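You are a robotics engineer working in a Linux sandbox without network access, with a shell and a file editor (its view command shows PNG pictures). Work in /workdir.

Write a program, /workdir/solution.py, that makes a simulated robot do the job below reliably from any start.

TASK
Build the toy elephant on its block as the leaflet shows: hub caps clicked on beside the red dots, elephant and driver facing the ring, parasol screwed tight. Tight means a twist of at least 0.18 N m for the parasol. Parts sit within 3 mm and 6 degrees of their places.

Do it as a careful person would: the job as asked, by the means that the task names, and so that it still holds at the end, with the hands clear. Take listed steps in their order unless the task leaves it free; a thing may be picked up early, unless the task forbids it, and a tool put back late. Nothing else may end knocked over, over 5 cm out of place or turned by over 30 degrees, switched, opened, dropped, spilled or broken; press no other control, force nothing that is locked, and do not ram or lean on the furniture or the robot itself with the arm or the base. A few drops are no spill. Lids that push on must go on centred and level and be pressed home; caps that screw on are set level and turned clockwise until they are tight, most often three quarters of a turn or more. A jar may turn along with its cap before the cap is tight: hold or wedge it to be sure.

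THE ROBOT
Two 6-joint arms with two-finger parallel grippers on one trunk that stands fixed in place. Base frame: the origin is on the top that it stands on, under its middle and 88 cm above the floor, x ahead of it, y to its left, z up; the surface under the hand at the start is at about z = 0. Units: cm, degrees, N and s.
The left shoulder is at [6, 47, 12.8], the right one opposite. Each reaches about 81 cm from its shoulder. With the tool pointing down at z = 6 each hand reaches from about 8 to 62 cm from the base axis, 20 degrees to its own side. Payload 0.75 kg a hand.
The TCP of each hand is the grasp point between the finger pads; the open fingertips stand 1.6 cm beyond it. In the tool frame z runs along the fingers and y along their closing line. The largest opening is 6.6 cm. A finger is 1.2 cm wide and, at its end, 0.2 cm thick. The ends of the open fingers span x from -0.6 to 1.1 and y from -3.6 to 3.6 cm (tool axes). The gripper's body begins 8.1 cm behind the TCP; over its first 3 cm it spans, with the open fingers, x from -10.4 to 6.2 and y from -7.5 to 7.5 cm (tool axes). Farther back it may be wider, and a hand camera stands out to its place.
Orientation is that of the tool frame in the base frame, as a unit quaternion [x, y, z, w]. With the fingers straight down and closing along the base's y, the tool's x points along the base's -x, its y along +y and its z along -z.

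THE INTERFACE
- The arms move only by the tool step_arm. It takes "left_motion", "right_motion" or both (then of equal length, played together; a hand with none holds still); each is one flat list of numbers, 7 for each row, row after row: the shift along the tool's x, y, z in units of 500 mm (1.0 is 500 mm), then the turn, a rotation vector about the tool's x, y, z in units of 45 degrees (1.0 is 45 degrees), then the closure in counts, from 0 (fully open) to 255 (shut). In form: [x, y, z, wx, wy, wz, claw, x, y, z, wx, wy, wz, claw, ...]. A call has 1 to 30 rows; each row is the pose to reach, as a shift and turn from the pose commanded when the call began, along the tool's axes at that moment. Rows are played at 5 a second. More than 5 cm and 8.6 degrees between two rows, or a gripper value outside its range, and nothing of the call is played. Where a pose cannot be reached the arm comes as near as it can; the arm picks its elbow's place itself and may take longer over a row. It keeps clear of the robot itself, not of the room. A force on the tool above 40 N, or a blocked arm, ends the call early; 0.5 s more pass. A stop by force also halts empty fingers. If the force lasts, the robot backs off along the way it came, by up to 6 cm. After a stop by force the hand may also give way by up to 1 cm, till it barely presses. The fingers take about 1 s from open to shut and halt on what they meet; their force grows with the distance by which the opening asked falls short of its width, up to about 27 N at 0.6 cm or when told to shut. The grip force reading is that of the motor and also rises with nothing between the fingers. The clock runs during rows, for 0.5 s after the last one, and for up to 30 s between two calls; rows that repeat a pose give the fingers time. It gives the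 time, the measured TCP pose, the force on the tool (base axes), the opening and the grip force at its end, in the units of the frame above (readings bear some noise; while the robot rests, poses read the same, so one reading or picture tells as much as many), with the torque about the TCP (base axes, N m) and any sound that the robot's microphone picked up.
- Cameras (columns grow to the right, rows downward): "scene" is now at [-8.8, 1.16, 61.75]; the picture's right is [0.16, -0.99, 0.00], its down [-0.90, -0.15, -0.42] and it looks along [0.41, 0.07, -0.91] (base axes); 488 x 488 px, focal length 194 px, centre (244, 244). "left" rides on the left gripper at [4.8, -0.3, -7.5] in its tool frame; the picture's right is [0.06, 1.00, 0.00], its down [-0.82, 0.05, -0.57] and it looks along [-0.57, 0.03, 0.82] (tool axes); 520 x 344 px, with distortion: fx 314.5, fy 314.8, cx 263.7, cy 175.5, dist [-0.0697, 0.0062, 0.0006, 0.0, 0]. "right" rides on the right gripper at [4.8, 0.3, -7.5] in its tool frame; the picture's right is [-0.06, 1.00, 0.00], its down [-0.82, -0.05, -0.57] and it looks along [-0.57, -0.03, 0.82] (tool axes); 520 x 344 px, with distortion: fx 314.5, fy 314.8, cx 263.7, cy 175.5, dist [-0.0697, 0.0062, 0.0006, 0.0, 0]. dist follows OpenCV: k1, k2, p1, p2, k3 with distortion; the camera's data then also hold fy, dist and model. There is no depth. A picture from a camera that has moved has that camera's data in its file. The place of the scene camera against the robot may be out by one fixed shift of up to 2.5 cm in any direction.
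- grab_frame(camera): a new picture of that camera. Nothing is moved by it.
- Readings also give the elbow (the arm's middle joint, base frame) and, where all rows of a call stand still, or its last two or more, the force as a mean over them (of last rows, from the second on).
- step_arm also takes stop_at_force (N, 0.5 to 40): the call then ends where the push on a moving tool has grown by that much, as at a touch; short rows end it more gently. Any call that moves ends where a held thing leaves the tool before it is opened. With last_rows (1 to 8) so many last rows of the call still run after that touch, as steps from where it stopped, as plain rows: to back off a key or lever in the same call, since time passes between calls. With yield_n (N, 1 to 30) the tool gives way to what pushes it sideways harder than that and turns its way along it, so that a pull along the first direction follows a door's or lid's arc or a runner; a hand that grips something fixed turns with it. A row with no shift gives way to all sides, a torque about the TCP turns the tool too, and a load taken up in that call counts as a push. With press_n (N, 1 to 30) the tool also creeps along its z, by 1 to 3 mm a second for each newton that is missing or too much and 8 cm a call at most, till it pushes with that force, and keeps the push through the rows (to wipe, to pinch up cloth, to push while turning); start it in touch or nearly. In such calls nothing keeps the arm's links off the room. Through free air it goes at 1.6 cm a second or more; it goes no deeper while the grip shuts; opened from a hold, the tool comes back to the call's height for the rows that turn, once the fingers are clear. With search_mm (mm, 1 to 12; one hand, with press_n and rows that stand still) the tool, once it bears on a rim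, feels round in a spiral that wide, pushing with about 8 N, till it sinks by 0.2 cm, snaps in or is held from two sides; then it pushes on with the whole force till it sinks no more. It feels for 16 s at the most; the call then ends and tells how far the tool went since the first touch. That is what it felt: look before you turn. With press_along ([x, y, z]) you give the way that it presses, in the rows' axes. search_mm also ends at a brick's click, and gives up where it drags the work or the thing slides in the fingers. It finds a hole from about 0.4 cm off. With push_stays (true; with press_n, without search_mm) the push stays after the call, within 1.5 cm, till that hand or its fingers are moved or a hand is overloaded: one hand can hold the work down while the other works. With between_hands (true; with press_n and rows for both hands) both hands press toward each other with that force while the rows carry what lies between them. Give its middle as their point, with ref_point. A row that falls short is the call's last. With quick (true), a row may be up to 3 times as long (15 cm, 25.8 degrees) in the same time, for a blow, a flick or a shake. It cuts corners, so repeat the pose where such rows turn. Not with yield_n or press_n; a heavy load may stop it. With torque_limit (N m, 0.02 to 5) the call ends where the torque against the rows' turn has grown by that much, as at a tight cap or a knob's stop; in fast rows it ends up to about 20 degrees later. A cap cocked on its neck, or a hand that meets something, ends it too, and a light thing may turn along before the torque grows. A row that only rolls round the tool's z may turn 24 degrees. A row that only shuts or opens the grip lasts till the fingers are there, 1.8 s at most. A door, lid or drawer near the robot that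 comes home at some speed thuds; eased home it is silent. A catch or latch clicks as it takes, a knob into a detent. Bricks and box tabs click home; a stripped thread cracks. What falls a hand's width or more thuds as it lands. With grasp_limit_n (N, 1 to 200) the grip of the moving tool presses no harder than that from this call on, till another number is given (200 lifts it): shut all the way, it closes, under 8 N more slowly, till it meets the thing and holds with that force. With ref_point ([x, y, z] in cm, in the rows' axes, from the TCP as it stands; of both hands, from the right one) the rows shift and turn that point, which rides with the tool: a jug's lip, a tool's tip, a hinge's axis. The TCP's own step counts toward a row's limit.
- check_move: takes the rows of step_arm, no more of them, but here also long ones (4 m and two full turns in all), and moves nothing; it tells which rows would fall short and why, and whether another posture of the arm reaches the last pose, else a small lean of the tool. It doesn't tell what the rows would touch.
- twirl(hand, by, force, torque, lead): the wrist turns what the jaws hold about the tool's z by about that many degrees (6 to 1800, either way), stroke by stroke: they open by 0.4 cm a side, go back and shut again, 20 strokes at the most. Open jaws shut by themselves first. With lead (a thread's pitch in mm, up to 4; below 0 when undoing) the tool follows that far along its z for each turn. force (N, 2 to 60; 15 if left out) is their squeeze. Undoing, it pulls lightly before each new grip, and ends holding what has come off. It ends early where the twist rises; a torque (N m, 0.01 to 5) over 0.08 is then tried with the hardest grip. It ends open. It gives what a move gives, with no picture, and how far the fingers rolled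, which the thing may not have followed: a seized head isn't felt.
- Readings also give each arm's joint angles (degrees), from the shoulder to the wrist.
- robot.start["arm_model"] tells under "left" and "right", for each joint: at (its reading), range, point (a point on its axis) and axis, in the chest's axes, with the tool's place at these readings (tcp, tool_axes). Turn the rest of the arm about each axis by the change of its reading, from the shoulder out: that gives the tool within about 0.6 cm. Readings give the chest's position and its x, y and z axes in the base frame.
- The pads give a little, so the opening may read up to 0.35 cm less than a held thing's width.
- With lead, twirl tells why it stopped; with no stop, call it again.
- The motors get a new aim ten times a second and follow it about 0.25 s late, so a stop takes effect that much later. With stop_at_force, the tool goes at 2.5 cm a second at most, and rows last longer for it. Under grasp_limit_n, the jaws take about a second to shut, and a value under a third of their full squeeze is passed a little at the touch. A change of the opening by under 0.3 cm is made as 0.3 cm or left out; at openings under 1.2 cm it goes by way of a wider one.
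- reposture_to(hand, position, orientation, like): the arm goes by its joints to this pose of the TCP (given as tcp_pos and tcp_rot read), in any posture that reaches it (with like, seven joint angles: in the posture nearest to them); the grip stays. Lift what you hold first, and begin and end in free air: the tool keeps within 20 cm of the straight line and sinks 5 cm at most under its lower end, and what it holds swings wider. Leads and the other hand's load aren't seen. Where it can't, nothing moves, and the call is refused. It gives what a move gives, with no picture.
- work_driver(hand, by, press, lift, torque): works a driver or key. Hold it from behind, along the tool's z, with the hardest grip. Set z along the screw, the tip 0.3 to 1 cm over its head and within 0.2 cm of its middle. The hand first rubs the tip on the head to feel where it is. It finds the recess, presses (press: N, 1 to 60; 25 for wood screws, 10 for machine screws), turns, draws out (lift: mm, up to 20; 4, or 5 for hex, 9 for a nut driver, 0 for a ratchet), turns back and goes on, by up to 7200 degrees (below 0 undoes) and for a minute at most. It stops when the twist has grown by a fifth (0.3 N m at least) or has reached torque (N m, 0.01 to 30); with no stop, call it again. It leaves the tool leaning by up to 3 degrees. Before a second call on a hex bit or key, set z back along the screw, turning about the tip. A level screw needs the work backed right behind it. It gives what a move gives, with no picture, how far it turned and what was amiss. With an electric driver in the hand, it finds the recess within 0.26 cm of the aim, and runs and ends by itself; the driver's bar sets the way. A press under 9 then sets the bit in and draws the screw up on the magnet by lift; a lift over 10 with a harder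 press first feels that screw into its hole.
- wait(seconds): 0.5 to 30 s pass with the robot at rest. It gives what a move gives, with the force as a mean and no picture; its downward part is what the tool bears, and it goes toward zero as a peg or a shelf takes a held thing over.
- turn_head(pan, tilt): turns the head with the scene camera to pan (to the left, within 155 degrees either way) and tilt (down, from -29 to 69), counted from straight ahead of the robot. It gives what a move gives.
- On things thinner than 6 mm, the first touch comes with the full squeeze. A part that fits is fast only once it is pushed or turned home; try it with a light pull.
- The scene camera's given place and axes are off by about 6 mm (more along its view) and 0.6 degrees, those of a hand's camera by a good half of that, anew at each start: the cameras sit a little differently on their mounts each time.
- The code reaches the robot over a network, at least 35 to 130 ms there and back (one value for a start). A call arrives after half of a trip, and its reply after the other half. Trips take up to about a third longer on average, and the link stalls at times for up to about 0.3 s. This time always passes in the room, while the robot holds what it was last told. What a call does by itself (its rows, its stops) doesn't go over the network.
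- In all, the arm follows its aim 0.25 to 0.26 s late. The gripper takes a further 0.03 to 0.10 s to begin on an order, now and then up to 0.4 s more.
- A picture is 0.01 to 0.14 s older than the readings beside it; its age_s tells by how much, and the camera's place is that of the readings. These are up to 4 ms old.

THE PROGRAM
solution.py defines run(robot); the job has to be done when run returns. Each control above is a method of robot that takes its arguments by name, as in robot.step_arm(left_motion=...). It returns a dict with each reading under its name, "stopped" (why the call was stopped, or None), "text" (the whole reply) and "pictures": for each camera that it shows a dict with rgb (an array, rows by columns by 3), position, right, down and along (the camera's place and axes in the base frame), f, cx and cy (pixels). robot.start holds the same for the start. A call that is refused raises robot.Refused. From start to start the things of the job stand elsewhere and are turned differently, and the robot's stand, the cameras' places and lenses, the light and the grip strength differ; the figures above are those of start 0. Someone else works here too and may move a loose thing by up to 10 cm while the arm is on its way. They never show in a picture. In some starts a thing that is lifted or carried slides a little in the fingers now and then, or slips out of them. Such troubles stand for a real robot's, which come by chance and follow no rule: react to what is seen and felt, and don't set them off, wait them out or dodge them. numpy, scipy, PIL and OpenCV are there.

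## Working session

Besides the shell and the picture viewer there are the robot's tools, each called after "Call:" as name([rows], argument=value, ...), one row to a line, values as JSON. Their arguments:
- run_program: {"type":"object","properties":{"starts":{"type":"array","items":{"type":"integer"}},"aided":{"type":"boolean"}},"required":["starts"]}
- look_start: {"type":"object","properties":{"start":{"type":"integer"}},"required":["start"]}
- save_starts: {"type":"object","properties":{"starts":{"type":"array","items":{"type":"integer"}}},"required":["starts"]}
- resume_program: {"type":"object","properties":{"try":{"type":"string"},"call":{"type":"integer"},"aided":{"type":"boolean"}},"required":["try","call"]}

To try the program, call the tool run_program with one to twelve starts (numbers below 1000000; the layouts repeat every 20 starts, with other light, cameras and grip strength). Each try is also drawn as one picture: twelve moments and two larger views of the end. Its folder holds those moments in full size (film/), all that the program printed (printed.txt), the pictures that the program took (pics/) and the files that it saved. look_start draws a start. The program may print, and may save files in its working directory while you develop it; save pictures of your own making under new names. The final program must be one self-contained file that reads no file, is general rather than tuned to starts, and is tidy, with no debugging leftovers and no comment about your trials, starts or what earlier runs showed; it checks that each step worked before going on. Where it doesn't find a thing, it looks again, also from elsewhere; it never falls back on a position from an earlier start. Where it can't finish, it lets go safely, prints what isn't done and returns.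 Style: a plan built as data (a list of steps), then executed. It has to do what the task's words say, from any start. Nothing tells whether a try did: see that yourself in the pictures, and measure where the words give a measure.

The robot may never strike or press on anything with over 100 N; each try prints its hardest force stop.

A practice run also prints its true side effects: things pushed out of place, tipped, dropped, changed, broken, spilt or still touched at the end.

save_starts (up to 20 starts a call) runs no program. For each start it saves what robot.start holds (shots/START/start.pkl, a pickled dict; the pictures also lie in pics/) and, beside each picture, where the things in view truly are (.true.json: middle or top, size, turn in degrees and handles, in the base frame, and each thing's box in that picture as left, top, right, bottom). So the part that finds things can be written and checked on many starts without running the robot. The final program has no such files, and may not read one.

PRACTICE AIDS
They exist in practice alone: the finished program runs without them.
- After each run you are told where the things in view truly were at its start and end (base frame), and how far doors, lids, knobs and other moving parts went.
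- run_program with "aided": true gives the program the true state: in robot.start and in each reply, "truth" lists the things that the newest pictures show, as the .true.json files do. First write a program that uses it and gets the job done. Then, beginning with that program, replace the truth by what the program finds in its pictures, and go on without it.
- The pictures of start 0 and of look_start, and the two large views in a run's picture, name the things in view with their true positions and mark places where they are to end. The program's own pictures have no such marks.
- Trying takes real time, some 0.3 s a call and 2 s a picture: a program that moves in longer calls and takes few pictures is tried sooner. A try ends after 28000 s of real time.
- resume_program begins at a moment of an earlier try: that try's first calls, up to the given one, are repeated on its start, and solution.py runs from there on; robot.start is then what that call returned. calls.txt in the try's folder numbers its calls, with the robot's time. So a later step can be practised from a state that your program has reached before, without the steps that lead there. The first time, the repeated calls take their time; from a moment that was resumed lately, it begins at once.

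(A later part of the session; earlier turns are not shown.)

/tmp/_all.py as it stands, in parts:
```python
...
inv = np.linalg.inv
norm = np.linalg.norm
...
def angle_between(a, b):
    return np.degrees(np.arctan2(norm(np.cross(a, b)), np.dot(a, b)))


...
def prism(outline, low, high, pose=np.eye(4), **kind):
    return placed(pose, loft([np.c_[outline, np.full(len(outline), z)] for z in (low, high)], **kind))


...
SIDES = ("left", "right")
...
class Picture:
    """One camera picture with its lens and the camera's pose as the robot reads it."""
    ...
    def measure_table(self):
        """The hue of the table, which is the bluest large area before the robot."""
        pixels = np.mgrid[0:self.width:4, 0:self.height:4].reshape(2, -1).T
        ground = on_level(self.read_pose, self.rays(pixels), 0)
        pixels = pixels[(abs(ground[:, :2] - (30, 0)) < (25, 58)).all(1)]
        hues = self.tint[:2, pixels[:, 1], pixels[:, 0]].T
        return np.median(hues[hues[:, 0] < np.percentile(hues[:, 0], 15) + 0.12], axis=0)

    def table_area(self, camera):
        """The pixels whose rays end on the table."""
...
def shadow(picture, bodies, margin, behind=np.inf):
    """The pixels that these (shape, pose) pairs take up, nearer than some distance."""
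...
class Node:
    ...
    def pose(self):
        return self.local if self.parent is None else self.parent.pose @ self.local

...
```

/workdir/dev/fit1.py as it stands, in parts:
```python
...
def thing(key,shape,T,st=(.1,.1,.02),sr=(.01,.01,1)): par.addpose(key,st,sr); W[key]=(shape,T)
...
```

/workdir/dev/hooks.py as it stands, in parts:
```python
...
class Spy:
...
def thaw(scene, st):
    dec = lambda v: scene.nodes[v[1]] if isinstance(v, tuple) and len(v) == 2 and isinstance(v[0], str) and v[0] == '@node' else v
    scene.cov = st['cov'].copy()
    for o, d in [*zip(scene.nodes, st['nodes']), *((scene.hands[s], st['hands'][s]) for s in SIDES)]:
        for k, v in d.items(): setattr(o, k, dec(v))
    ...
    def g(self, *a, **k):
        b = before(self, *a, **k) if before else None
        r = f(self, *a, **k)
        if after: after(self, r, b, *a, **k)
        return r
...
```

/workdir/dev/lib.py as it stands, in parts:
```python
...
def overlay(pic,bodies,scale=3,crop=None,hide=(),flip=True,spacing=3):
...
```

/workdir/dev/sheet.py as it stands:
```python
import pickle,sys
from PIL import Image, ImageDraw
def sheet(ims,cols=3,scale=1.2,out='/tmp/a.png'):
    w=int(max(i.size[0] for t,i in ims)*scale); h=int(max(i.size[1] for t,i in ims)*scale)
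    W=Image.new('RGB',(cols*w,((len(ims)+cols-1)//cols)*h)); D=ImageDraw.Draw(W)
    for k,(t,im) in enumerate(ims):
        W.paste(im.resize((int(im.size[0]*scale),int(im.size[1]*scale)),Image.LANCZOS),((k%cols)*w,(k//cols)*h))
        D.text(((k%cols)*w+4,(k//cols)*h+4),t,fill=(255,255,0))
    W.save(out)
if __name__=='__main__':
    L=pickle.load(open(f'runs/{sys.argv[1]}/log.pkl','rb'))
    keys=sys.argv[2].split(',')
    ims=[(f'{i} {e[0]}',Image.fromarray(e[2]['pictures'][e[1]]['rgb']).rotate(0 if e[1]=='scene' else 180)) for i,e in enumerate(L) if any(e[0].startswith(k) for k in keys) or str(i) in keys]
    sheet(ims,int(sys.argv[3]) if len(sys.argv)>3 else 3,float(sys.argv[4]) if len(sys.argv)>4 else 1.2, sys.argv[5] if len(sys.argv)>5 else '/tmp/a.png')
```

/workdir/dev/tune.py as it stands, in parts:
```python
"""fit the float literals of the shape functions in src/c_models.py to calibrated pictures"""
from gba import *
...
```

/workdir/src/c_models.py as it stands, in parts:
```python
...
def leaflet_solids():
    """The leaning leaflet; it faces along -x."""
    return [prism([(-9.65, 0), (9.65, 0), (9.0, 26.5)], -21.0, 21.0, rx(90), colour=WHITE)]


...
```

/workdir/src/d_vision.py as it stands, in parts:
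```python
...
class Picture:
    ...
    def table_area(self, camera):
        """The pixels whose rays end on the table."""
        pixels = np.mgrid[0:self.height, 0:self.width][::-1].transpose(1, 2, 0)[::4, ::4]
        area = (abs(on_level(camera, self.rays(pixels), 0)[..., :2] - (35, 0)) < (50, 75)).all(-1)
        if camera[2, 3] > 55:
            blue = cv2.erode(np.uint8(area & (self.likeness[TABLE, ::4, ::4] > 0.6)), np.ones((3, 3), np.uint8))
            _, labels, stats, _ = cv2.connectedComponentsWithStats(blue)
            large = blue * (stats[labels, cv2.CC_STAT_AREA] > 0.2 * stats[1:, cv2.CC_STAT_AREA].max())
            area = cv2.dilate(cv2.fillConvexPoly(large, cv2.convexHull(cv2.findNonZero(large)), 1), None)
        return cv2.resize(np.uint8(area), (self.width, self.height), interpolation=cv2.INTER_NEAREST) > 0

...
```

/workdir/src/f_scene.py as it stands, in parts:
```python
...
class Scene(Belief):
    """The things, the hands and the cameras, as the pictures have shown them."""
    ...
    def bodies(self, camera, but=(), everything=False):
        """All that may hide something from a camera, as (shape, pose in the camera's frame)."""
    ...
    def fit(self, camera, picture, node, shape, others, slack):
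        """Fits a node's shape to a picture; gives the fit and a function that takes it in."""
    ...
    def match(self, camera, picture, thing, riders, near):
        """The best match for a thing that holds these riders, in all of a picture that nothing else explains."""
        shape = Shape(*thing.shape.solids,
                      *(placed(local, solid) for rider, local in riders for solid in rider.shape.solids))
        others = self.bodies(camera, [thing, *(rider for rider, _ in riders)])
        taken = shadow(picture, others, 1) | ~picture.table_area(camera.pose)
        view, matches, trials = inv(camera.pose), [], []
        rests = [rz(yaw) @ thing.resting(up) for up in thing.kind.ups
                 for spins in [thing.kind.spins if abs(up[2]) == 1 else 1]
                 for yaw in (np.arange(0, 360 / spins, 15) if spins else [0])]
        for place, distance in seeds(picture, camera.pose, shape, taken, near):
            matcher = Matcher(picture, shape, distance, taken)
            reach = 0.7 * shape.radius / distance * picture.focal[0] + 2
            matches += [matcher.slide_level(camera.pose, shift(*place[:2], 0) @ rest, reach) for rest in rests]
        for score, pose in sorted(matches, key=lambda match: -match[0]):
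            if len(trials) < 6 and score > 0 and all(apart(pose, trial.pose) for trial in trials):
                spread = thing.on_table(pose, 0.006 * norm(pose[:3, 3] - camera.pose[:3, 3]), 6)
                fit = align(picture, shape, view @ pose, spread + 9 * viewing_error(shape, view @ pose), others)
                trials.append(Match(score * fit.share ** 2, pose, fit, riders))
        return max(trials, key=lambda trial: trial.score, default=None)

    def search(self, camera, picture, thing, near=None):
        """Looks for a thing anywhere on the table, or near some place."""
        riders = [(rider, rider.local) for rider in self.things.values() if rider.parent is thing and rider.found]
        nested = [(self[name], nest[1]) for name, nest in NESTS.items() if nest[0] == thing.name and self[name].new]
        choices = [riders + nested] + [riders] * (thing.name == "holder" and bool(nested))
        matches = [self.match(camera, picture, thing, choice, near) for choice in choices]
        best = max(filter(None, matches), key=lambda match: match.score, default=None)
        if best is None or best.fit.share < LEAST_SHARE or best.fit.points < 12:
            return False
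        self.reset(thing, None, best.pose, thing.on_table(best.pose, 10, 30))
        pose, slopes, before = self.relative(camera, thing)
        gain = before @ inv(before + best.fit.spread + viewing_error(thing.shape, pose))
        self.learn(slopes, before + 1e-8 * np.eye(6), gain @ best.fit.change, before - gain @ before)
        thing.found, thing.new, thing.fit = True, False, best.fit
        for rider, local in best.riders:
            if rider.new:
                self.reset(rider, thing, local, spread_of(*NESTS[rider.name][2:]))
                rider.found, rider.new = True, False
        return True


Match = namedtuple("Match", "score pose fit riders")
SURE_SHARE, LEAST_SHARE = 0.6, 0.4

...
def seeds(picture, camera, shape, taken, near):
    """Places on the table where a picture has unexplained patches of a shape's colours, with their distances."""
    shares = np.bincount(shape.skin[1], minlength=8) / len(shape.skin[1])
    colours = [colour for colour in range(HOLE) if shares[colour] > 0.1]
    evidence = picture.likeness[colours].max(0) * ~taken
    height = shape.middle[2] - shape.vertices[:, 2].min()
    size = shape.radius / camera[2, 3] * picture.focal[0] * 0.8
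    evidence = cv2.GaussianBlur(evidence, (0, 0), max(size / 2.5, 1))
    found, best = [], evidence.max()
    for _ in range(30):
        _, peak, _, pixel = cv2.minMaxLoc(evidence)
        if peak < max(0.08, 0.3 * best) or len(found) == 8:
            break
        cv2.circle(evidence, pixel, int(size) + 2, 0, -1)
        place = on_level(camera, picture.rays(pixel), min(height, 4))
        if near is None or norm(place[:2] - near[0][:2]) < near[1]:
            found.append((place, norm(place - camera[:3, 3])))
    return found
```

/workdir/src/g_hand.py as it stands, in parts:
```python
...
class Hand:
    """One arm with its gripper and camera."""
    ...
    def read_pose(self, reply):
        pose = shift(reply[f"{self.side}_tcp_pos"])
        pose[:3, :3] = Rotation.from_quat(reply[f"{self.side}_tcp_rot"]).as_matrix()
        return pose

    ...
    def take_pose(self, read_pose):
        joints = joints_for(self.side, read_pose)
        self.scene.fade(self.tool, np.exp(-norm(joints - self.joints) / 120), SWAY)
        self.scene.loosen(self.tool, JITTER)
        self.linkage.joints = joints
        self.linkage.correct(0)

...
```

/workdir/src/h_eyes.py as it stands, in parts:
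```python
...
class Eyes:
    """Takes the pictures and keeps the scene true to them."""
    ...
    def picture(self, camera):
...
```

```bash
cd /workdir && cat src/h_eyes.py dev/hooks.py dev/x_survey.py dev/lib.py dev/t_search.py dev/build.py
```

```text
# ---------------------------------------------------------------- looking

DOWN = np.diag([-1.0, 1, -1, 1])


def reach_cost(joints):
    """How awkward postures are: it grows near the joints' ends and near full stretch."""
    room = np.nan_to_num(np.minimum(joints - JOINT_RANGE[:, 0], JOINT_RANGE[:, 1] - joints), nan=-1)
    cost = (np.maximum(1 - room / (6, 10, 36, 20, 18, 20), 0) ** 2 * (3, 3, 6, 3, 3, 3)).sum(-1)
    return np.where((room > (1, 3, 6, 3, 3, 3)).all(-1), cost, np.inf)


class Eyes:
    """Takes the pictures and keeps the scene true to them."""

    def __init__(self, robot, scene):
        self.robot, self.scene = robot, scene
        self.hands = list(scene.hands.values())
        self.head = scene.add(Camera("scene", np.eye(4)), spread_of(1.4, 0.5))
        self.finger_looks = dict.fromkeys(SIDES, 0)

    def picture(self, camera):
        picture = Picture(self.robot.grab_frame(camera=camera.name)["pictures"][camera.name])
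        if camera is self.head:
            camera.local, camera.mount = picture.read_pose @ inv(camera.mount) @ camera.local, picture.read_pose
        else:
            self.scene.hands[camera.name].take_pose(picture.read_pose @ inv(camera.mount))
        if camera.table_tint is None:
            camera.table_tint = picture.measure_table()
        picture.table_tint = camera.table_tint
        return picture

    def look(self, hand, slacks=None):
        """Measures all that a hand's camera shows; tells for each thing whether it was there."""
        scene, camera, slacks = self.scene, hand.camera, slacks or {}
        picture = self.last = self.picture(camera)
        if not hand.held and self.finger_looks[hand.side] < 4:
            fit, accept = scene.fit(camera, picture, hand.tool, hand.fingers, [], 0)
            if fit.share > 0.3:
                self.finger_looks[hand.side] += 1
                accept()
        seen = {}
        for thing in scene.in_view(camera, picture, 42):
            if thing.name != "leaflet":
                seen[thing] = scene.measure(camera, picture, thing, slacks.get(thing))
                thing.confirmed |= bool(seen[thing] and thing.fit.share > SURE_SHARE and thing.fit.points > 40)
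        return seen

    def viewpoints(self, hands, point, distance, elevation, azimuth=None, hidden=()):
        """Postures from which a hand's camera sees a point, as (hand, joints), the best first."""
        options = []
        grid = np.array(list(product(range(0, 360, 15), (-24, -12, 0, 12, 24), (1, 1.25, 1.6))))
        for hand in hands:
            mount = hand.camera.local
            poses = np.array([shift(point) @ rz(turned) @ ry(elevation + raised - 55) @ DOWN
                              @ shift(-mount[:3, 3] - mount[:3, 2] * distance * far) for turned, raised, far in grid])
            joints = hand.joints_to(poses)
            costs = reach_cost(joints) + abs(grid[:, 1]) / 15 + 4 * (grid[:, 2] - 1)
            costs += 0.004 * np.nan_to_num([travel(hand.joints, j) for j in joints])
            if azimuth is not None:
                costs += (wrap(grid[:, 0] - azimuth) / 45) ** 2
            options += [(cost, hand, j, pose @ mount) for cost, j, pose in zip(costs, joints, poses) if cost < np.inf]
        for _, hand, joints, camera in sorted(options, key=lambda option: option[0]):
            blockers = [(shape, inv(camera) @ hand.camera.pose @ pose)
                        for shape, pose in self.scene.bodies(hand.camera, hidden, everything=True)
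                        if shape is not hand.fingers or pose[2, 3] > 12]
            if not covered(apply(inv(camera), [point]), blockers, 0.5)[0] \
                    and hand.clearance(joints, load=hand.load())[0] > 2.0:
                yield hand, joints

    def go_and_see(self, point, distance=24, elevation=55, azimuth=None, hidden=(), hands=None):
        """Brings a free hand's camera to bear on a point; gives that hand."""
        free = hands or [hand for hand in self.hands if not hand.held]
        for tries, (hand, joints) in enumerate(self.viewpoints(free, point, distance, elevation, azimuth, hidden)):
            try:
                hand.travel_to(joints, 2.0)
                return hand
            except Trouble:
                if tries > 4:
                    break
        raise Trouble("no hand finds a place to look from")

    def overview(self, tilt=58):
        """A picture of the whole table, with the hands out of the way."""
        for hand in self.hands:
            hand.park()
        if abs(self.hands[0].reply["head pan, tilt"] - np.array([0, tilt])).max() > 2:
            self.hands[0].call("turn_head", pan=0, tilt=tilt)
        return self.picture(self.head)

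    def confirm(self, thing, azimuth=None):
        """Has a close look at where a thing should be, and for it round about."""
        for hand in self.hands:
            if not hand.held and norm(hand.tool.pose[:2, 3] - thing.middle[:2]) < 0:
                hand.park()
        hand = self.go_and_see(thing.middle, 19 + thing.shape.radius, 55, azimuth, self.scene.family(thing))
        thing.confirmed = False
        self.look(hand, {thing: thing.on_table(thing.pose, 0.5, 10)})
        if not thing.confirmed and self.scene.search(hand.camera, self.last, thing):
            self.look(hand)
        hand.park()
        return thing.confirmed

    def survey(self):
        """Finds everything on the table."""
        scene = self.scene
        picture = self.overview()
        loose = [thing for thing in scene.things.values() if thing.name not in NESTS or thing.name == "parasol"]
        for thing in loose:
            if not thing.found:
                scene.search(self.head, picture, thing)
        for thing in loose[1:]:
            if thing.found and not thing.confirmed and thing.parent is None and not self.confirm(thing):
                thing.found = False
        for thing in loose:
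            if not thing.found:
                self.hunt(thing)

    def hunt(self, thing):
        """Looks for a thing that is not where it was, from the head and then with the hands."""
        scene, last_place = self.scene, None if thing.new else thing.middle
        thing.found = False
        picture = self.overview()
        if scene.search(self.head, picture, thing) and self.confirm(thing):
            return
        thing.found = False
        taken = shadow(picture, scene.bodies(self.head), 1) | ~picture.table_area(self.head.pose)
        places = [place for place, _ in seeds(picture, self.head.pose, thing.shape, taken, None)][:4]
        grid = [np.array([x, y, 0.0]) for x in (10, 27, 44) for y in range(-38, 39, 19) if np.hypot(x, y) > 12]
        if last_place is not None:
            places = [last_place * (1, 1, 0), *places]
            grid.sort(key=lambda place: norm(place - last_place))
        for place in places + grid:
            try:
                hand = self.go_and_see(place + Z, 30, 70)
            except Trouble:
                continue
            self.look(hand)
            found = scene.search(hand.camera, self.last, thing)
            hand.park()
            if found and self.confirm(thing):
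                return
            thing.found = False
        raise Trouble(f"the {thing.name} is nowhere to be seen")


# ======== development hooks (never part of the final program)
import pickle, time, os, sys, traceback
np.set_printoptions(precision=2, suppress=True, linewidth=200)
LOG = open('log.txt', 'w', buffering=1)
def log(*a): print(f'[{DEV.calls} {DEV.clock:.0f}]', *a, file=LOG)
class DEV:
    calls = 0; clock = 0; looks = 0; job = None; cpu = 0
class Spy:
    def __init__(s, robot): s.r = robot; s.start = robot.start; s.Refused = robot.Refused
    def __getattr__(s, k):
        def f(**kw):
            r = getattr(s.r, k)(**kw); DEV.calls += 1; DEV.clock = r.get('clock', DEV.clock)
            known = ('stopped','text','clock','pictures','chest position','chest axes','head pan, tilt','truth')
            odd = {a: b for a, b in r.items() if a not in known and not a.split('_', 1)[-1] in ('tcp_pos','tcp_rot','ft_force','torque','opening','grip_force','joint angles','elbow','mean force','mean torque')}
            if r.get('stopped') or odd: log('REPLY', k, r.get('stopped'), odd)
            if k == 'grab_frame': DEV.frame = r['pictures'][kw['camera']]
            return r
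        return f
def freeze(scene):
    idx = {id(n): i for i, n in enumerate(scene.nodes)}
    enc = lambda v: ('@node', idx[id(v)]) if isinstance(v, Node) else v
    skip = ('kind', 'shape', 'fit', 'slot', 'robot', 'scene', 'linkage', 'tool', 'camera', 'reply')
    d = lambda o: {k: enc(v) for k, v in vars(o).items() if k not in skip}
    return dict(cov=scene.cov.copy(), nodes=[d(n) for n in scene.nodes], hands={s: d(h) for s, h in scene.hands.items()})
def thaw(scene, st):
    dec = lambda v: scene.nodes[v[1]] if isinstance(v, tuple) and len(v) == 2 and isinstance(v[0], str) and v[0] == '@node' else v
    scene.cov = st['cov'].copy()
    for o, d in [*zip(scene.nodes, st['nodes']), *((scene.hands[s], st['hands'][s]) for s in SIDES)]:
        for k, v in d.items(): setattr(o, k, dec(v))
def wrap_method(cls, name, after=None, before=None):
    f = getattr(cls, name)
    def g(self, *a, **k):
        b = before(self, *a, **k) if before else None
        r = f(self, *a, **k)
        if after: after(self, r, b, *a, **k)
        return r
    setattr(cls, name, g)
def _look_before(self, hand, slacks=None, **k):
    return pickle.dumps(freeze(self.scene)), {t.name: v for t, v in (slacks or {}).items()}, time.process_time()
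def _look_after(self, seen, b, hand, slacks=None, **k):
    os.makedirs('looks', exist_ok=True)
    pickle.dump(dict(side=hand.side, before=b[0], slacks=b[1], after=freeze(self.scene), frame=DEV.frame), open(f'looks/{DEV.calls}.pkl', 'wb'))
    log('look', hand.side, ' '.join(f"{t.name.replace(' ','_')}:{t.fit.share:.2f}/{t.fit.points}{'' if v else '?' if v is None else '!'}" for t, v in seen.items()), 'cpu %.1f' % (time.process_time() - b[2]))
wrap_method(Eyes, 'look', _look_after, _look_before)
def _search_after(self, r, b, camera, picture, thing, near=None):
    log('search', camera.name, thing.name, r, *((thing.middle, 'up', thing.pose[2, :3], 'share %.2f' % thing.fit.share) if r else ()))
    os.makedirs('looks', exist_ok=True)
    pickle.dump(dict(side=camera.name, before=b, thing=thing.name, after=freeze(self), frame=DEV.frame), open(f'looks/{DEV.calls}_{thing.name.replace(" ","_")}.pkl', 'wb'))
wrap_method(Scene, 'search', _search_after, lambda self, *a, **k: pickle.dumps(freeze(self)))
_trouble_init = Trouble.__init__
def _ti(self, *a): _trouble_init(self, *a); log('TROUBLE', *a)
Trouble.__init__ = _ti
def run(robot):
    robot=Spy(robot); sc=Scene(); L,R=(Hand(robot,sc,s) for s in SIDES); eyes=Eyes(robot,sc)
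    for h in (L,R): h.relax()
    try: eyes.survey()
    finally:
        print('; '.join(f"{t.name} {t.middle.round(1)}" for t in sc.things.values() if t.found and t.name.split()[0] not in ENDS))
        print(L.linkage.offsets,R.linkage.offsets,'cpu',round(time.process_time()))
import sys,os,pickle,json,glob,time
from scipy import ndimage
_src=''.join(open(f).read() for f in sorted(glob.glob('/workdir/src/*.py')))
open('/tmp/_all.py','w').write(_src)
exec(compile(_src,'/tmp/_all.py','exec'))
np.set_printoptions(precision=2,suppress=True,linewidth=180)
from PIL import Image, ImageDraw
sys.path.insert(0,'/workdir/dev')
from sheet import sheet
def overlay(pic,bodies,scale=3,crop=None,hide=(),flip=True,spacing=3):
    im=Image.fromarray(pic.rgb).resize((pic.width*scale,pic.height*scale),Image.BICUBIC); D=ImageDraw.Draw(im)
    allp=[]
    for sh,T in bodies:
        e=visible_edges(pic,sh,T,[b for b in list(bodies)+list(hide) if b[1] is not T],spacing); px=edge_pixels(pic,e,T)[0]
        for p,o in zip((px+0.5)*scale,e.outline):
            D.ellipse([p[0]-1,p[1]-1,p[0]+.5,p[1]+.5],fill=(255,0,255) if o else (0,255,255))
        allp.append(px)
    if crop:
        P=np.vstack(allp[:1]) if len(allp[0]) else np.array([[260,172]])
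        c=(P.min(0)+P.max(0))/2*scale
        im=im.crop((int(c[0]-crop[0]*scale/2),int(c[1]-crop[1]*scale/2),int(c[0]+crop[0]*scale/2),int(c[1]+crop[1]*scale/2)))
    return im.rotate(180) if flip else im
import sys; sys.path.insert(0,'/workdir/dev')
from lib import *
TRUTH={'leaflet':'toy elephant leaflet','cart':'toy cart','rest':'axle rest','rack':'wheel rack','elephant':'brass elephant','saddle':'red saddle','holder':'parasol block','seat':'round seat','driver':'elephant driver','parasol':'parasol'}
ims=[]
for s in map(int,sys.argv[1].split(',')):
    st=pickle.load(open(f'shots/{s}/start.pkl','rb'))
    tr={t['name']:t for t in json.load(open(f'shots/{s}/pics/000_scene.true.json'))['things']}
    p=Picture(st['pictures']['scene']); p.table_tint=p.measure_table()
    sc=Scene(); cam=sc.add(Camera('scene',p.read_pose),spread_of(1.3,.5)); t0=time.time(); out=[]
    for name in ["leaflet", "block", "rest", "rack", "elephant", "saddle", "holder","parasol", "seat", "driver"]:
        riders=[(sc[k],v[1]) for k,v in NESTS.items() if v[0]==name and k!='parasol']
        ok=sc.search(cam,p,sc[name],riders)
        if ok:
            for r,l in riders: sc.reset(r,sc[name],l,spread_of(*NESTS[r.name][2:])); r.found=True
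        th=sc['cart' if name=='block' else name]; k=TRUTH[th.name]
        out.append(f"{name[:4]} {'%.2f'%sc[name].fit.share if hasattr(sc[name],'fit') else '-'}"+(' (%.1f,%.1f)'%tuple(th.middle[:2]-tr[k]['centre'][:2]) if ok and k in tr else '' if ok else ' MISS'))
    print(s,'%.0fs'%(time.time()-t0),' '.join(out))
    ims.append((str(s),overlay(p,sc.bodies(cam)[1:],3,flip=False,spacing=2).crop((300,350,1200,1050))))
sheet(ims,3,0.7)
"""build.py [extra files...]: solution.py = src/*.py + extra (dev hooks / experiments)"""
import glob,sys
text=''.join(open(f).read() for f in sorted(glob.glob('/workdir/src/*.py')))
text=text.rstrip('\n')+'\n'
for f in sys.argv[1:]: text+='\n\n'+open(f).read()
open('/workdir/solution.py','w').write(text); compile(text,'solution.py','exec'); print(len(text.splitlines()),'lines')
```

```bash
cd /workdir && ls; ls runs; ls start0/pics; ls runs/012_start3 runs/012_start3/looks | head -80; cat runs/012_start12/log.txt | grep -v REPLY | head -60
```

```text
dev
pics
runs
shots
solution.py
src
start0
002_start1
003_start1
004_start1
005_start1
005_start21
005_start41
006_start0
006_start21
006_start41
007_start1
007_start21
008_start1
008_start22
009_start1
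009_start22
010_start1
011_start1
012_start12
012_start3
000_left.json
000_left.png
000_right.json
000_right.png
000_scene.json
000_scene.png
runs/012_start3:
calls.txt
film
film.png
log.txt
looks
pics
printed.txt
solution.py

runs/012_start3/looks:
101.pkl
101_rack.pkl
104.pkl
104_rack.pkl
105.pkl
108.pkl
108_rack.pkl
11.pkl
112.pkl
112_rack.pkl
116.pkl
116_rack.pkl
117.pkl
120.pkl
120_rack.pkl
123.pkl
123_rack.pkl
126.pkl
126_rack.pkl
129.pkl
129_rack.pkl
132.pkl
132_rack.pkl
14.pkl
14_rack.pkl
15.pkl
18.pkl
21.pkl
25.pkl
28_rack.pkl
30.pkl
30_rack.pkl
31.pkl
34.pkl
34_rack.pkl
37.pkl
37_rack.pkl
38.pkl
41.pkl
41_rack.pkl
44.pkl
44_rack.pkl
45.pkl
49.pkl
49_rack.pkl
53.pkl
53_rack.pkl
54.pkl
57.pkl
57_rack.pkl
60.pkl
60_rack.pkl
61.pkl
64.pkl
64_rack.pkl
67.pkl
67_rack.pkl
68.pkl
6_block.pkl
6_driver.pkl
6_elephant.pkl
6_holder.pkl
6_leaflet.pkl
6_parasol.pkl
6_rack.pkl
6_rest.pkl
6_saddle.pkl
6_seat.pkl
72.pkl
[6 11] search scene leaflet True [52.2   0.66 13.25] up [0. 0. 1.] share 0.61
[6 11] search scene block True [ 22.29 -20.85   2.7 ] up [0. 0. 1.] share 0.45
[6 11] search scene rest True [22.47  5.08  1.57] up [-0.  0.  1.] share 0.71
[6 11] search scene rack False
[6 11] search scene elephant True [35.01 -7.28  2.86] up [ 0.11  0.99 -0.01] share 0.41
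[6 11] search scene saddle True [31.01 27.43  1.72] up [0. 0. 1.] share 0.65
[6 11] search scene holder True [ 32.3  -38.53   1.  ] up [ 0. -0.  1.] share 0.58
[6 11] search scene seat True [39.58 34.16  0.98] up [0. 0. 1.] share 0.73
[6 11] search scene driver False
[8 25] look right cart:0.23/291! block:0.27/177! elephant:0.25/282! rest:0.58/197 front_axle:0.00/9? rear_axle:0.69/22? cpu 0.4
[8 25] search right block False
[11 38] look left rest:0.65/448 elephant:0.17/150! rear_axle:0.57/191 cart:0.29/131! front_axle:0.62/169 cpu 0.3
[14 49] look right cart:0.18/198! elephant:0.18/487! rest:0.61/246 rear_axle:0.70/150 front_axle:0.69/110 cpu 0.3
[14 49] search right elephant False
[17 62] look left rest:0.69/149 saddle:0.61/254 rear_axle:0.60/119 front_axle:0.62/77 seat:0.72/237 cpu 0.1
[20 73] look right cart:0.28/127! parasol:0.59/185 holder:0.84/130 cpu 0.1
[22 78] search scene block True [32.76 -7.26  2.71] up [-0. -0.  1.] share 0.73
[24 84] look right cart:0.72/423 rest:0.69/236 block:0.81/143 rear_axle:0.70/159 front_axle:0.69/130 cpu 0.1
[26 90] search scene rack True [ 24.45 -22.08   1.18] up [-0. -0.  1.] share 0.67
[28 96] look right rack:0.64/505 cart:0.75/185 block:0.73/122 front_wheel:0.68/121 rear_wheel:0.70/119 front_cap:0.65/50 rear_cap:0.66/49 cpu 0.2
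[30 102] search scene elephant False
[30 102] TROUBLE no hand finds a place to look from
[33 112] look right rest:0.62/184 front_axle:0.61/119 cpu 0.1
[33 112] search right elephant False
[38 130] look left  cpu 0.0
[38 130] search left elephant False
[43 147] look right rest:0.66/144 front_axle:0.69/45 cpu 0.0
[43 147] search right elephant False
[48 165] look left rest:0.73/151 front_axle:0.61/157 cpu 0.1
[48 165] search left elephant False
[52 179] look left rest:0.78/358 cart:0.73/310 rack:0.60/191 rear_axle:0.65/174 front_axle:0.65/136 block:0.74/129 front_wheel:0.61/40 rear_wheel:0.59/25 cpu 0.1
[52 179] search left elephant False
[55 191] look left rest:0.61/238 cart:0.71/177 rack:0.59/97 rear_axle:0.71/53 block:0.62/80 front_wheel:0.00/0? rear_wheel:0.00/1? front_cap:0.00/0? rear_cap:0.00/0? cpu 0.1
[55 191] search left elephant False
[56 199] TROUBLE no hand finds a place to look from
[58 203] look right rack:0.63/395 holder:0.00/3? parasol:0.52/29 front_wheel:0.58/113 rear_wheel:0.57/28 front_cap:0.69/58 rear_cap:0.69/41 cpu 0.1
[58 203] search right elephant False
[61 215] look left rest:0.67/346 rear_axle:0.60/157 saddle:0.79/177 front_axle:0.60/159 seat:0.71/112 cpu 0.1
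[61 215] search left elephant True [38.04 14.74  4.92] up [-0. -0.  1.] share 0.61
[64 226] look left elephant:0.66/403 rest:0.70/81 cart:0.73/212 rear_axle:0.00/0? front_axle:0.00/5? block:0.77/98 cpu 0.1
[66 231] search scene driver False
[69 240] look right rest:0.58/177 front_axle:0.66/74 cpu 0.0
[69 240] search right driver False
[74 258] look right front_axle:0.73/19? cpu 0.0
[74 258] search right driver False
[79 276] look right rest:0.56/182 front_axle:0.63/73 cpu 0.0
[79 276] search right driver False
[84 295] look right  cpu 0.0
[84 295] search right driver False
[86 306] TROUBLE no hand finds a place to look from
[89 313] look right rack:0.65/338 rest:0.84/26 front_axle:0.72/23? rear_wheel:0.57/115 front_wheel:0.60/111 rear_cap:0.66/51 cpu 0.1
[89 313] search right driver False
[94 331] look left rest:0.66/160 rear_axle:0.58/146 front_axle:0.00/3? cpu 0.1
[94 331] search left driver False
[96 342] TROUBLE no hand finds a place to look from
[98 346] look right rack:0.56/347 parasol:0.59/153 holder:0.84/101 rear_wheel:0.71/93 front_wheel:0.63/93 rear_cap:0.59/43 front_cap:0.62/40 cpu 0.1
[98 346] search right driver True [ 20.16 -17.24   1.  ] up [-0.5  -0.87  0.01] share 0.57
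[102 359] look right rack:0.66/425 cart:0.67/42 rest:0.86/30 block:0.78/148 rear_axle:0.72/30 front_axle:0.00/0? front_wheel:0.58/179 rear_wheel:0.62/149 driver:0.11/72! front_cap:0.72/50 rear_cap:0.66/50 cpu 0.2
[102 359] search right driver True [ 34.81 -14.07   1.97] up [-0.  0.  1.] share 0.69
[103 359] look right rack:0.66/443 cart:0.68/42 rest:0.85/31 block:0.78/146 rear_axle:0.70/30 front_axle:0.00/0? front_wheel:0.57/179 rear_wheel:0.62/150 driver:0.69/96 front_cap:0.72/49 rear_cap:0.67/49 cpu 0.1
```

View /workdir/start0/pics/000_scene.png

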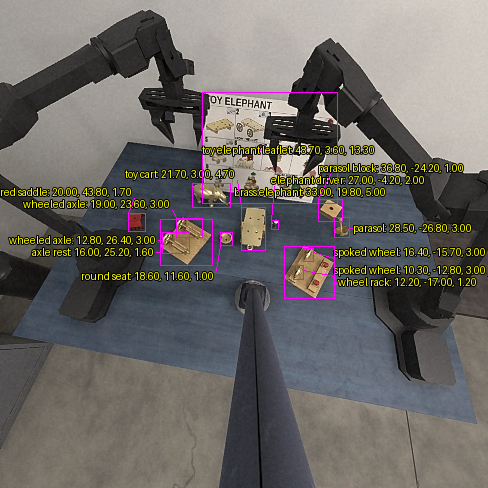

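```bash
cd /workdir && cat > dev/replay.py <<'EOF'
"""offline copies of saved states"""
import sys; sys.path.insert(0,'/workdir/dev')
from lib import *
_h=open('/workdir/dev/hooks.py').read()
exec(_h[_h.index('def freeze'):_h.index('def wrap_method')])
class Fake:
    def __init__(s): s.start=pickle.load(open('/workdir/shots/0/start.pkl','rb'))
def world():
    r=Fake(); sc=Scene(); L,R=(Hand(r,sc,s) for s in SIDES); eyes=Eyes(r,sc)
    return sc,L,R,eyes
def load(path,which='before'):
    d=pickle.load(open(path,'rb')); sc,L,R,eyes=world()
    st=d[which]; thaw(sc,pickle.loads(st) if isinstance(st,bytes) else st)
    cam=eyes.head if d['side']=='scene' else sc.hands[d['side']].camera
    p=Picture(d['frame']); p.table_tint=cam.table_tint if cam.table_tint is not None else p.measure_table()
    if d['side']!='scene' and which=='before': sc.hands[d['side']].take_pose(p.read_pose@inv(cam.mount))
    return sc,L,R,eyes,cam,p,d
EOF
cat > /tmp/t.py <<'EOF'
exec(open('/workdir/dev/replay.py').read())
ims=[]
for s in (3,12):
    sc,L,R,eyes,cam,p,d=load(f'runs/012_start{s}/looks/6_block.pkl')
    taken=shadow(p,sc.bodies(cam),1)|~p.table_area(cam.pose)
    rgb=p.rgb.copy(); rgb[taken]=rgb[taken]*0.5+np.array([100,0,0])*0.5
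    ims.append((str(s),Image.fromarray(rgb).resize((976,976),Image.BICUBIC).crop((100,200,876,800))))
sheet(ims,2,1)
EOF
python3 /tmp/t.py
```

```text
(no output)
```

View /tmp/a.png

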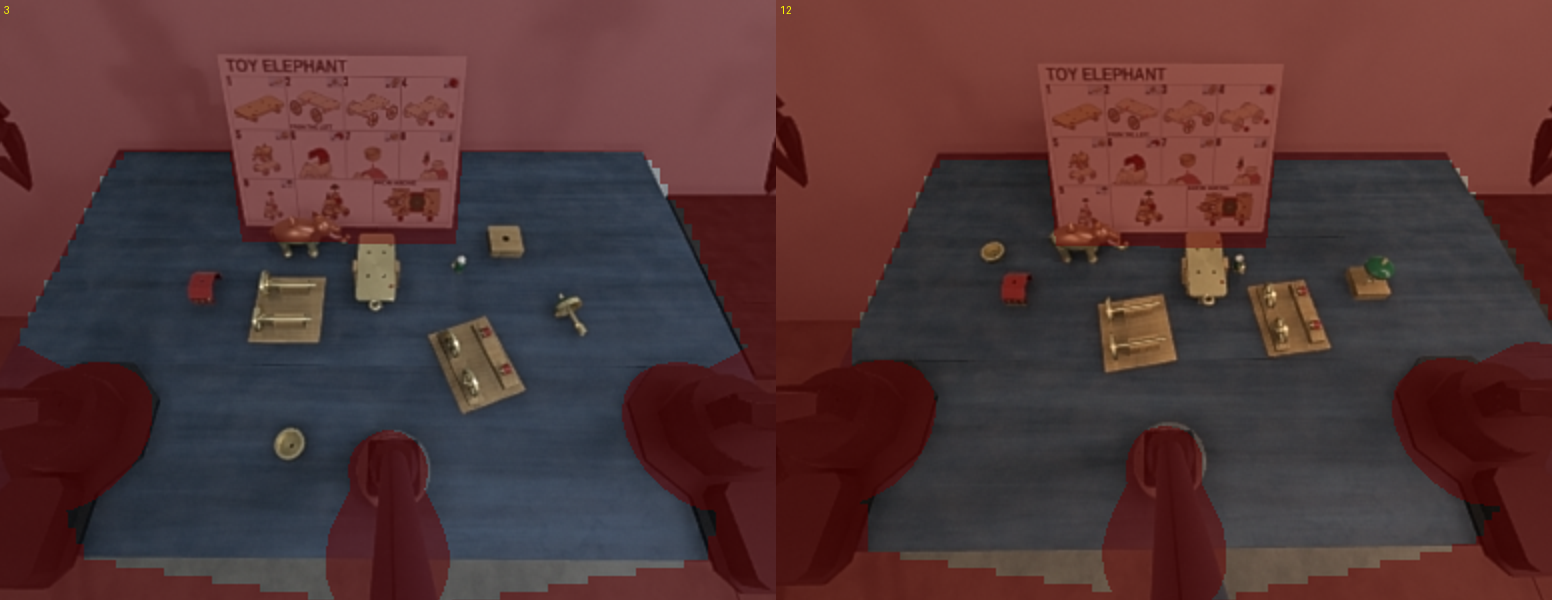

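```bash
cd /workdir && python3 - <<'EOF'
import json
for s in (0,3,12):
    for t in json.load(open(f'shots/{s}/pics/000_scene.true.json'))['things']:
        if 'leaflet' in t['name'] or 'cart' in t['name']: print(s,t)
EOF
cat > /tmp/t.py <<'EOF'
exec(open('/workdir/dev/replay.py').read())
ims=[]
for s in (3,12):
    sc,L,R,eyes,cam,p,d=load(f'runs/012_start{s}/looks/6_block.pkl')
    print(sc['leaflet'].pose, cam.pose[:3,3], p.read_pose[:3,3])
    ims.append((str(s),overlay(p,[(sc['leaflet'].shape,inv(cam.pose)@sc['leaflet'].pose)],5,flip=False).crop((750,600,1500,1200))))
sheet(ims,2,1)
EOF
python3 /tmp/t.py
```

```text
0 {'name': 'toy cart', 'centre': [21.7, 3.0, 4.7], 'size': [6.4, 15.7, 2.1], 'yaw': -90.0, 'tilt': 0, 'foot_top_z': [3.6, 5.7], 'box': [241, 207, 265, 250]}
0 {'name': 'toy elephant leaflet', 'centre': [48.7, 3.6, 13.3], 'size': [42.0, 19.3, 26.5], 'yaw': -90.0, 'tilt': 0, 'foot_top_z': [0.0, 26.5], 'box': [202, 92, 337, 203]}
3 {'name': 'toy cart', 'centre': [31.7, 3.0, 4.7], 'size': [6.4, 15.7, 2.1], 'yaw': -90.0, 'tilt': 0, 'foot_top_z': [3.6, 5.7], 'box': [228, 195, 247, 233]}
3 {'name': 'toy elephant leaflet', 'centre': [55.5, 8.9, 13.3], 'size': [42.0, 19.3, 26.5], 'yaw': -90.0, 'tilt': 0, 'foot_top_z': [0.0, 26.5], 'box': [152, 97, 283, 192]}
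12 {'name': 'toy cart', 'centre': [31.8, -7.0, 4.7], 'size': [6.4, 15.7, 2.1], 'yaw': -90.0, 'tilt': 0, 'foot_top_z': [3.6, 5.7], 'box': [247, 211, 268, 248]}
12 {'name': 'toy elephant leaflet', 'centre': [53.7, 0.9, 13.3], 'size': [42.0, 19.3, 26.5], 'yaw': -90.0, 'tilt': 0, 'foot_top_z': [0.0, 26.5], 'box': [171, 126, 288, 214]}
[[ 1.    0.01 -0.   53.15]
 [-0.01  1.   -0.    7.77]
 [ 0.    0.    1.   -0.  ]
 [ 0.    0.    0.    1.  ]] [-7.48 -0.02 63.11] [-7.49 -0.01 62.76]
[[ 1.    0.01 -0.   52.2 ]
 [-0.01  1.   -0.    0.66]
 [ 0.    0.    1.    0.  ]
 [ 0.    0.    0.    1.  ]] [-7.44 -0.01 62.64] [-7.46 -0.01 62.79]
```

View /tmp/a.png

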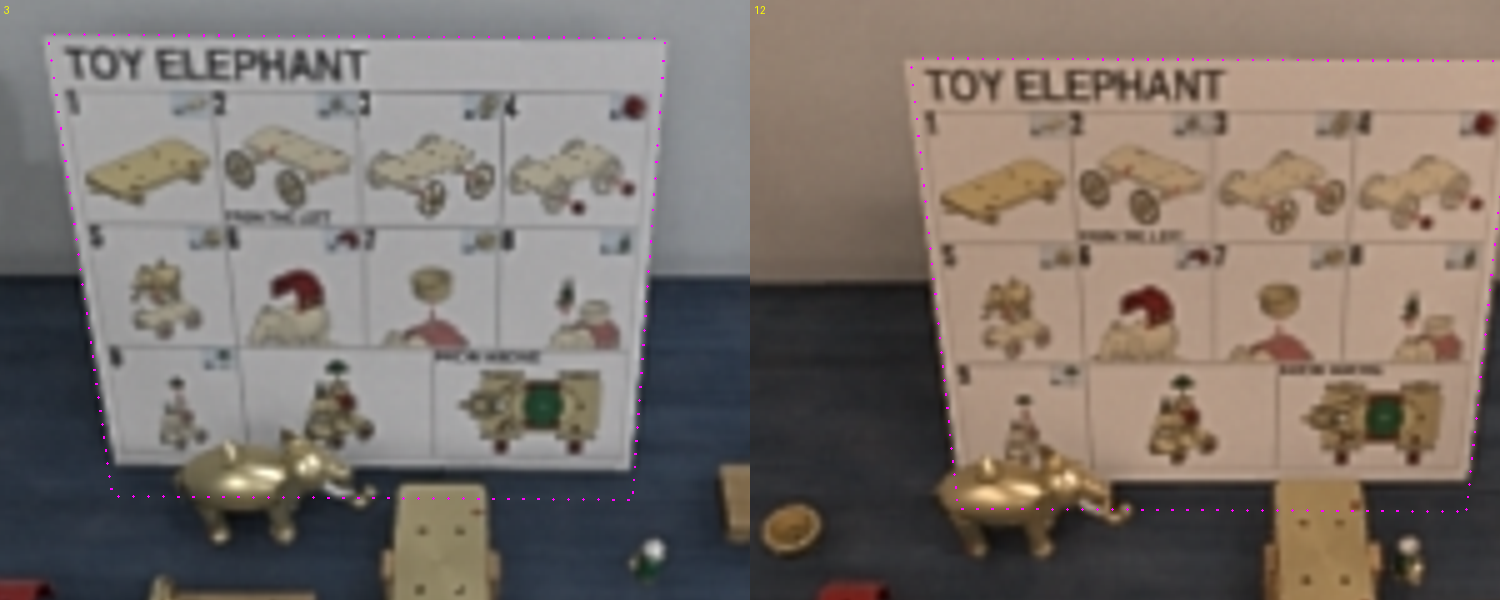

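```bash
cd /workdir && head -12 runs/012_start12/calls.txt | cut -c1-200; python3 - <<'EOF'
import re
def sub(f,a,b,n=1):
    s=open(f).read(); assert s.count(a)>=1,(f,a); open(f,'w').write(s.replace(a,b) if n==0 else s.replace(a,b,n))
sub('src/c_models.py','prism([(-9.65, 0), (9.65, 0), (9.0, 26.5)]','prism([(-9.65, 0.8), (9.65, 0), (5.2, 26.5)]')
sub('src/f_scene.py','SURE_SHARE, LEAST_SHARE = 0.6, 0.4','SURE_SHARE, LEAST_SHARE = 0.5, 0.38')
sub('src/f_scene.py','''        if best is None or best.fit.share < LEAST_SHARE or best.fit.points < 12:
            return False
''','''        if best is None or (best.fit.share < LEAST_SHARE and not best.tiny):
            return False
''')
sub('src/f_scene.py','''                trials.append(Match(score * fit.share ** 2, pose, fit, riders))''','''                tiny = shape.radius / norm(pose[:3, 3] - camera.pose[:3, 3]) * picture.focal[0] < 9
                trials.append(Match(score * (0.25 if tiny else fit.share ** 2), pose, fit, riders, tiny))''')
sub('src/f_scene.py','"score pose fit riders"','"score pose fit riders tiny"')
EOF
cat > /tmp/t.py <<'EOF'
exec(open('/workdir/dev/replay.py').read())
ims=[]
for s in (3,12):
    sc,L,R,eyes,cam,p,d=load(f'runs/012_start{s}/looks/6_leaflet.pkl')
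    for t in list(sc.things.values())[:10]:
        if not t.found: print(t.name, sc.search(cam,p,t), t.middle, t.fit and round(t.fit.share,2), t.fit and t.fit.points)
    ims.append((str(s),overlay(p,sc.bodies(cam)[1:-4],4,flip=False,spacing=2).crop((450,450,1450,1300))))
sheet(ims,2,0.8)
EOF
python3 /tmp/t.py
```

```text
1 0.8 s reposture_to
2 1.7 s reposture_to
3 5.8 s step_arm
4 10.0 s step_arm
5 11.2 s turn_head
6 11.4 s grab_frame
7 24.8 s step_arm
8 24.9 s grab_frame
9 32.4 s step_arm
10 37.9 s step_arm
11 38.1 s grab_frame
12 43.8 s step_arm
leaflet True [55.94  8.08 13.25] 0.77 133
block True [33.12  2.32  2.71] 0.77 92
rest True [27.31 17.96  1.57] 0.67 208
rack True [ 17.18 -14.13   1.18] 0.64 252
elephant True [40.64 14.72  4.92] 0.69 93
saddle True [31.24 33.25  1.72] 0.6 54
holder True [ 41.96 -22.8    1.  ] 0.79 34
parasol True [ 25.13 -31.29   2.4 ] 0.68 42
seat True [ 4.38 14.83  0.99] 0.75 44
driver True [-10.92  -8.86   1.97] 0.1 29
leaflet True [54.9   0.75 13.25] 0.78 130
block True [33.76 -7.33  2.71] 0.74 109
rest True [22.39  5.14  1.57] 0.71 186
rack True [ 25.33 -22.1    1.18] 0.64 222
elephant True [39.34 14.48  4.93] 0.72 99
saddle True [30.88 27.34  1.72] 0.66 51
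holder True [ 32.01 -38.09   1.  ] 0.57 70
seat True [39.32 33.78  1.92] 0.65 40
driver True [-10.19 -27.95   1.97] 0.18 40
```

View /tmp/a.png

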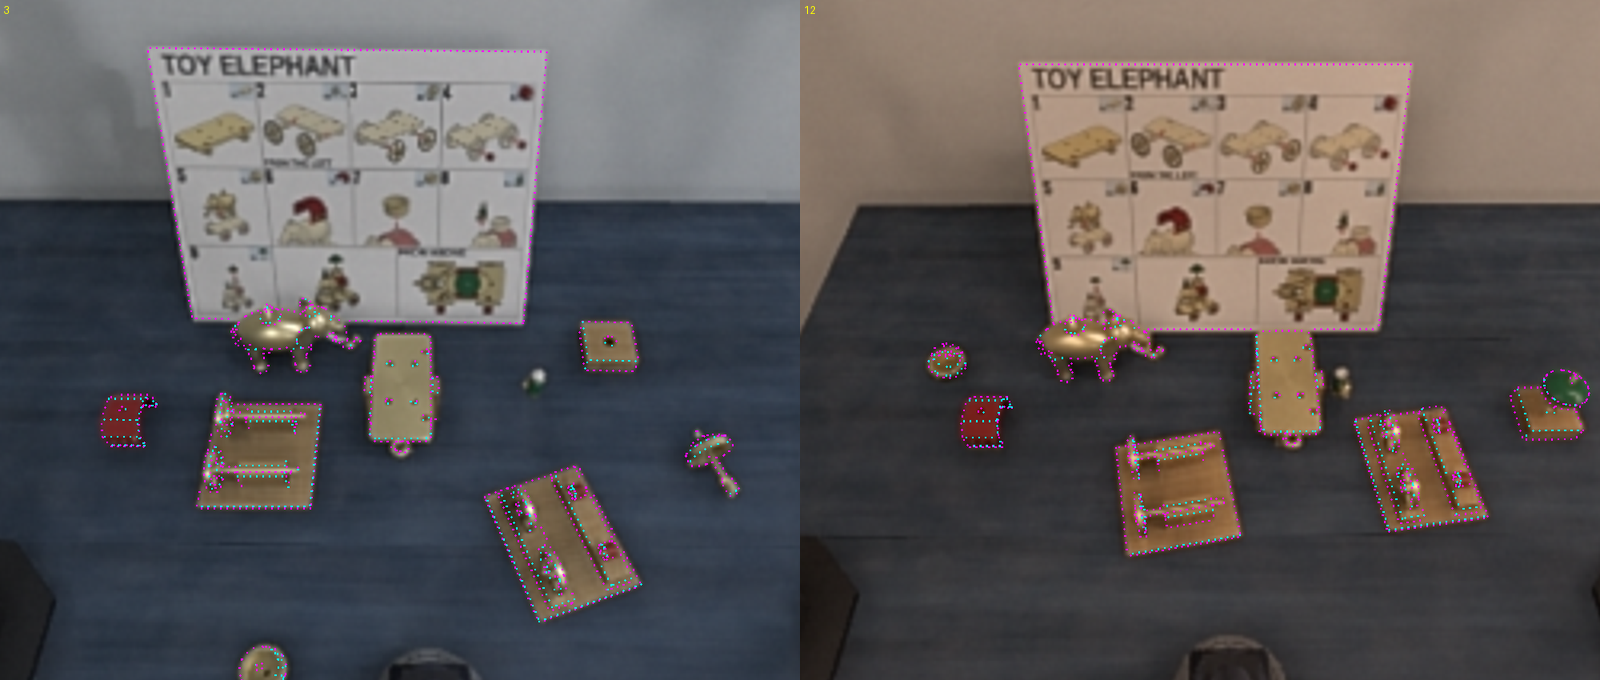

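```bash
cd /workdir && cat > dev/sub.py <<'EOF'
def sub(f,a,b,n=1):
    f=f if '/' in f else [g for g in __import__('glob').glob('/workdir/src/*.py') if g.split('/')[-1].startswith(f)][0]
    s=open(f).read(); assert s.count(a)>=1,(f,a); assert n==0 or s.count(a)==1,('many',f,a); open(f,'w').write(s.replace(a,b))
EOF
python3 - <<'EOF'
exec(open('/workdir/dev/sub.py').read())
sub('d_','- (35, 0)) < (50, 75)).all(-1)','- (35, 0)) < (42, 72)).all(-1)')
sub('f_','''    evidence = cv2.GaussianBlur(evidence, (0, 0), max(size / 2.5, 1))
''','''    evidence = cv2.GaussianBlur(evidence, (0, 0), max(size / 2.5, 1)) - cv2.GaussianBlur(evidence, (0, 0), size)
''')
sub('f_','peak < max(0.08, 0.3 * best) or len(found) == 8','peak < max(0.04, 0.25 * best) or len(found) == 10')
sub('f_','''                trials.append(Match(score * (0.25 if tiny else fit.share ** 2), pose, fit, riders, tiny))''','''                usual = 1.0 if angle_between(pose[2, :3], thing.kind.ups[0]) < 5 or not thing.new else 0.7
                trials.append(Match(score * usual * (0.25 if tiny else fit.share ** 2), pose, fit, riders, tiny))''')
EOF
python3 /tmp/t.py | grep -E "driver|seat"
```

```text
seat True [ 4.14 14.48  0.98] 0.78 51
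driver True [ 36.11 -13.11   1.97] 0.66 21
seat True [39.45 34.06  0.98] 0.75 36
driver True [ 36.32 -14.26   1.97] 0.67 19
```

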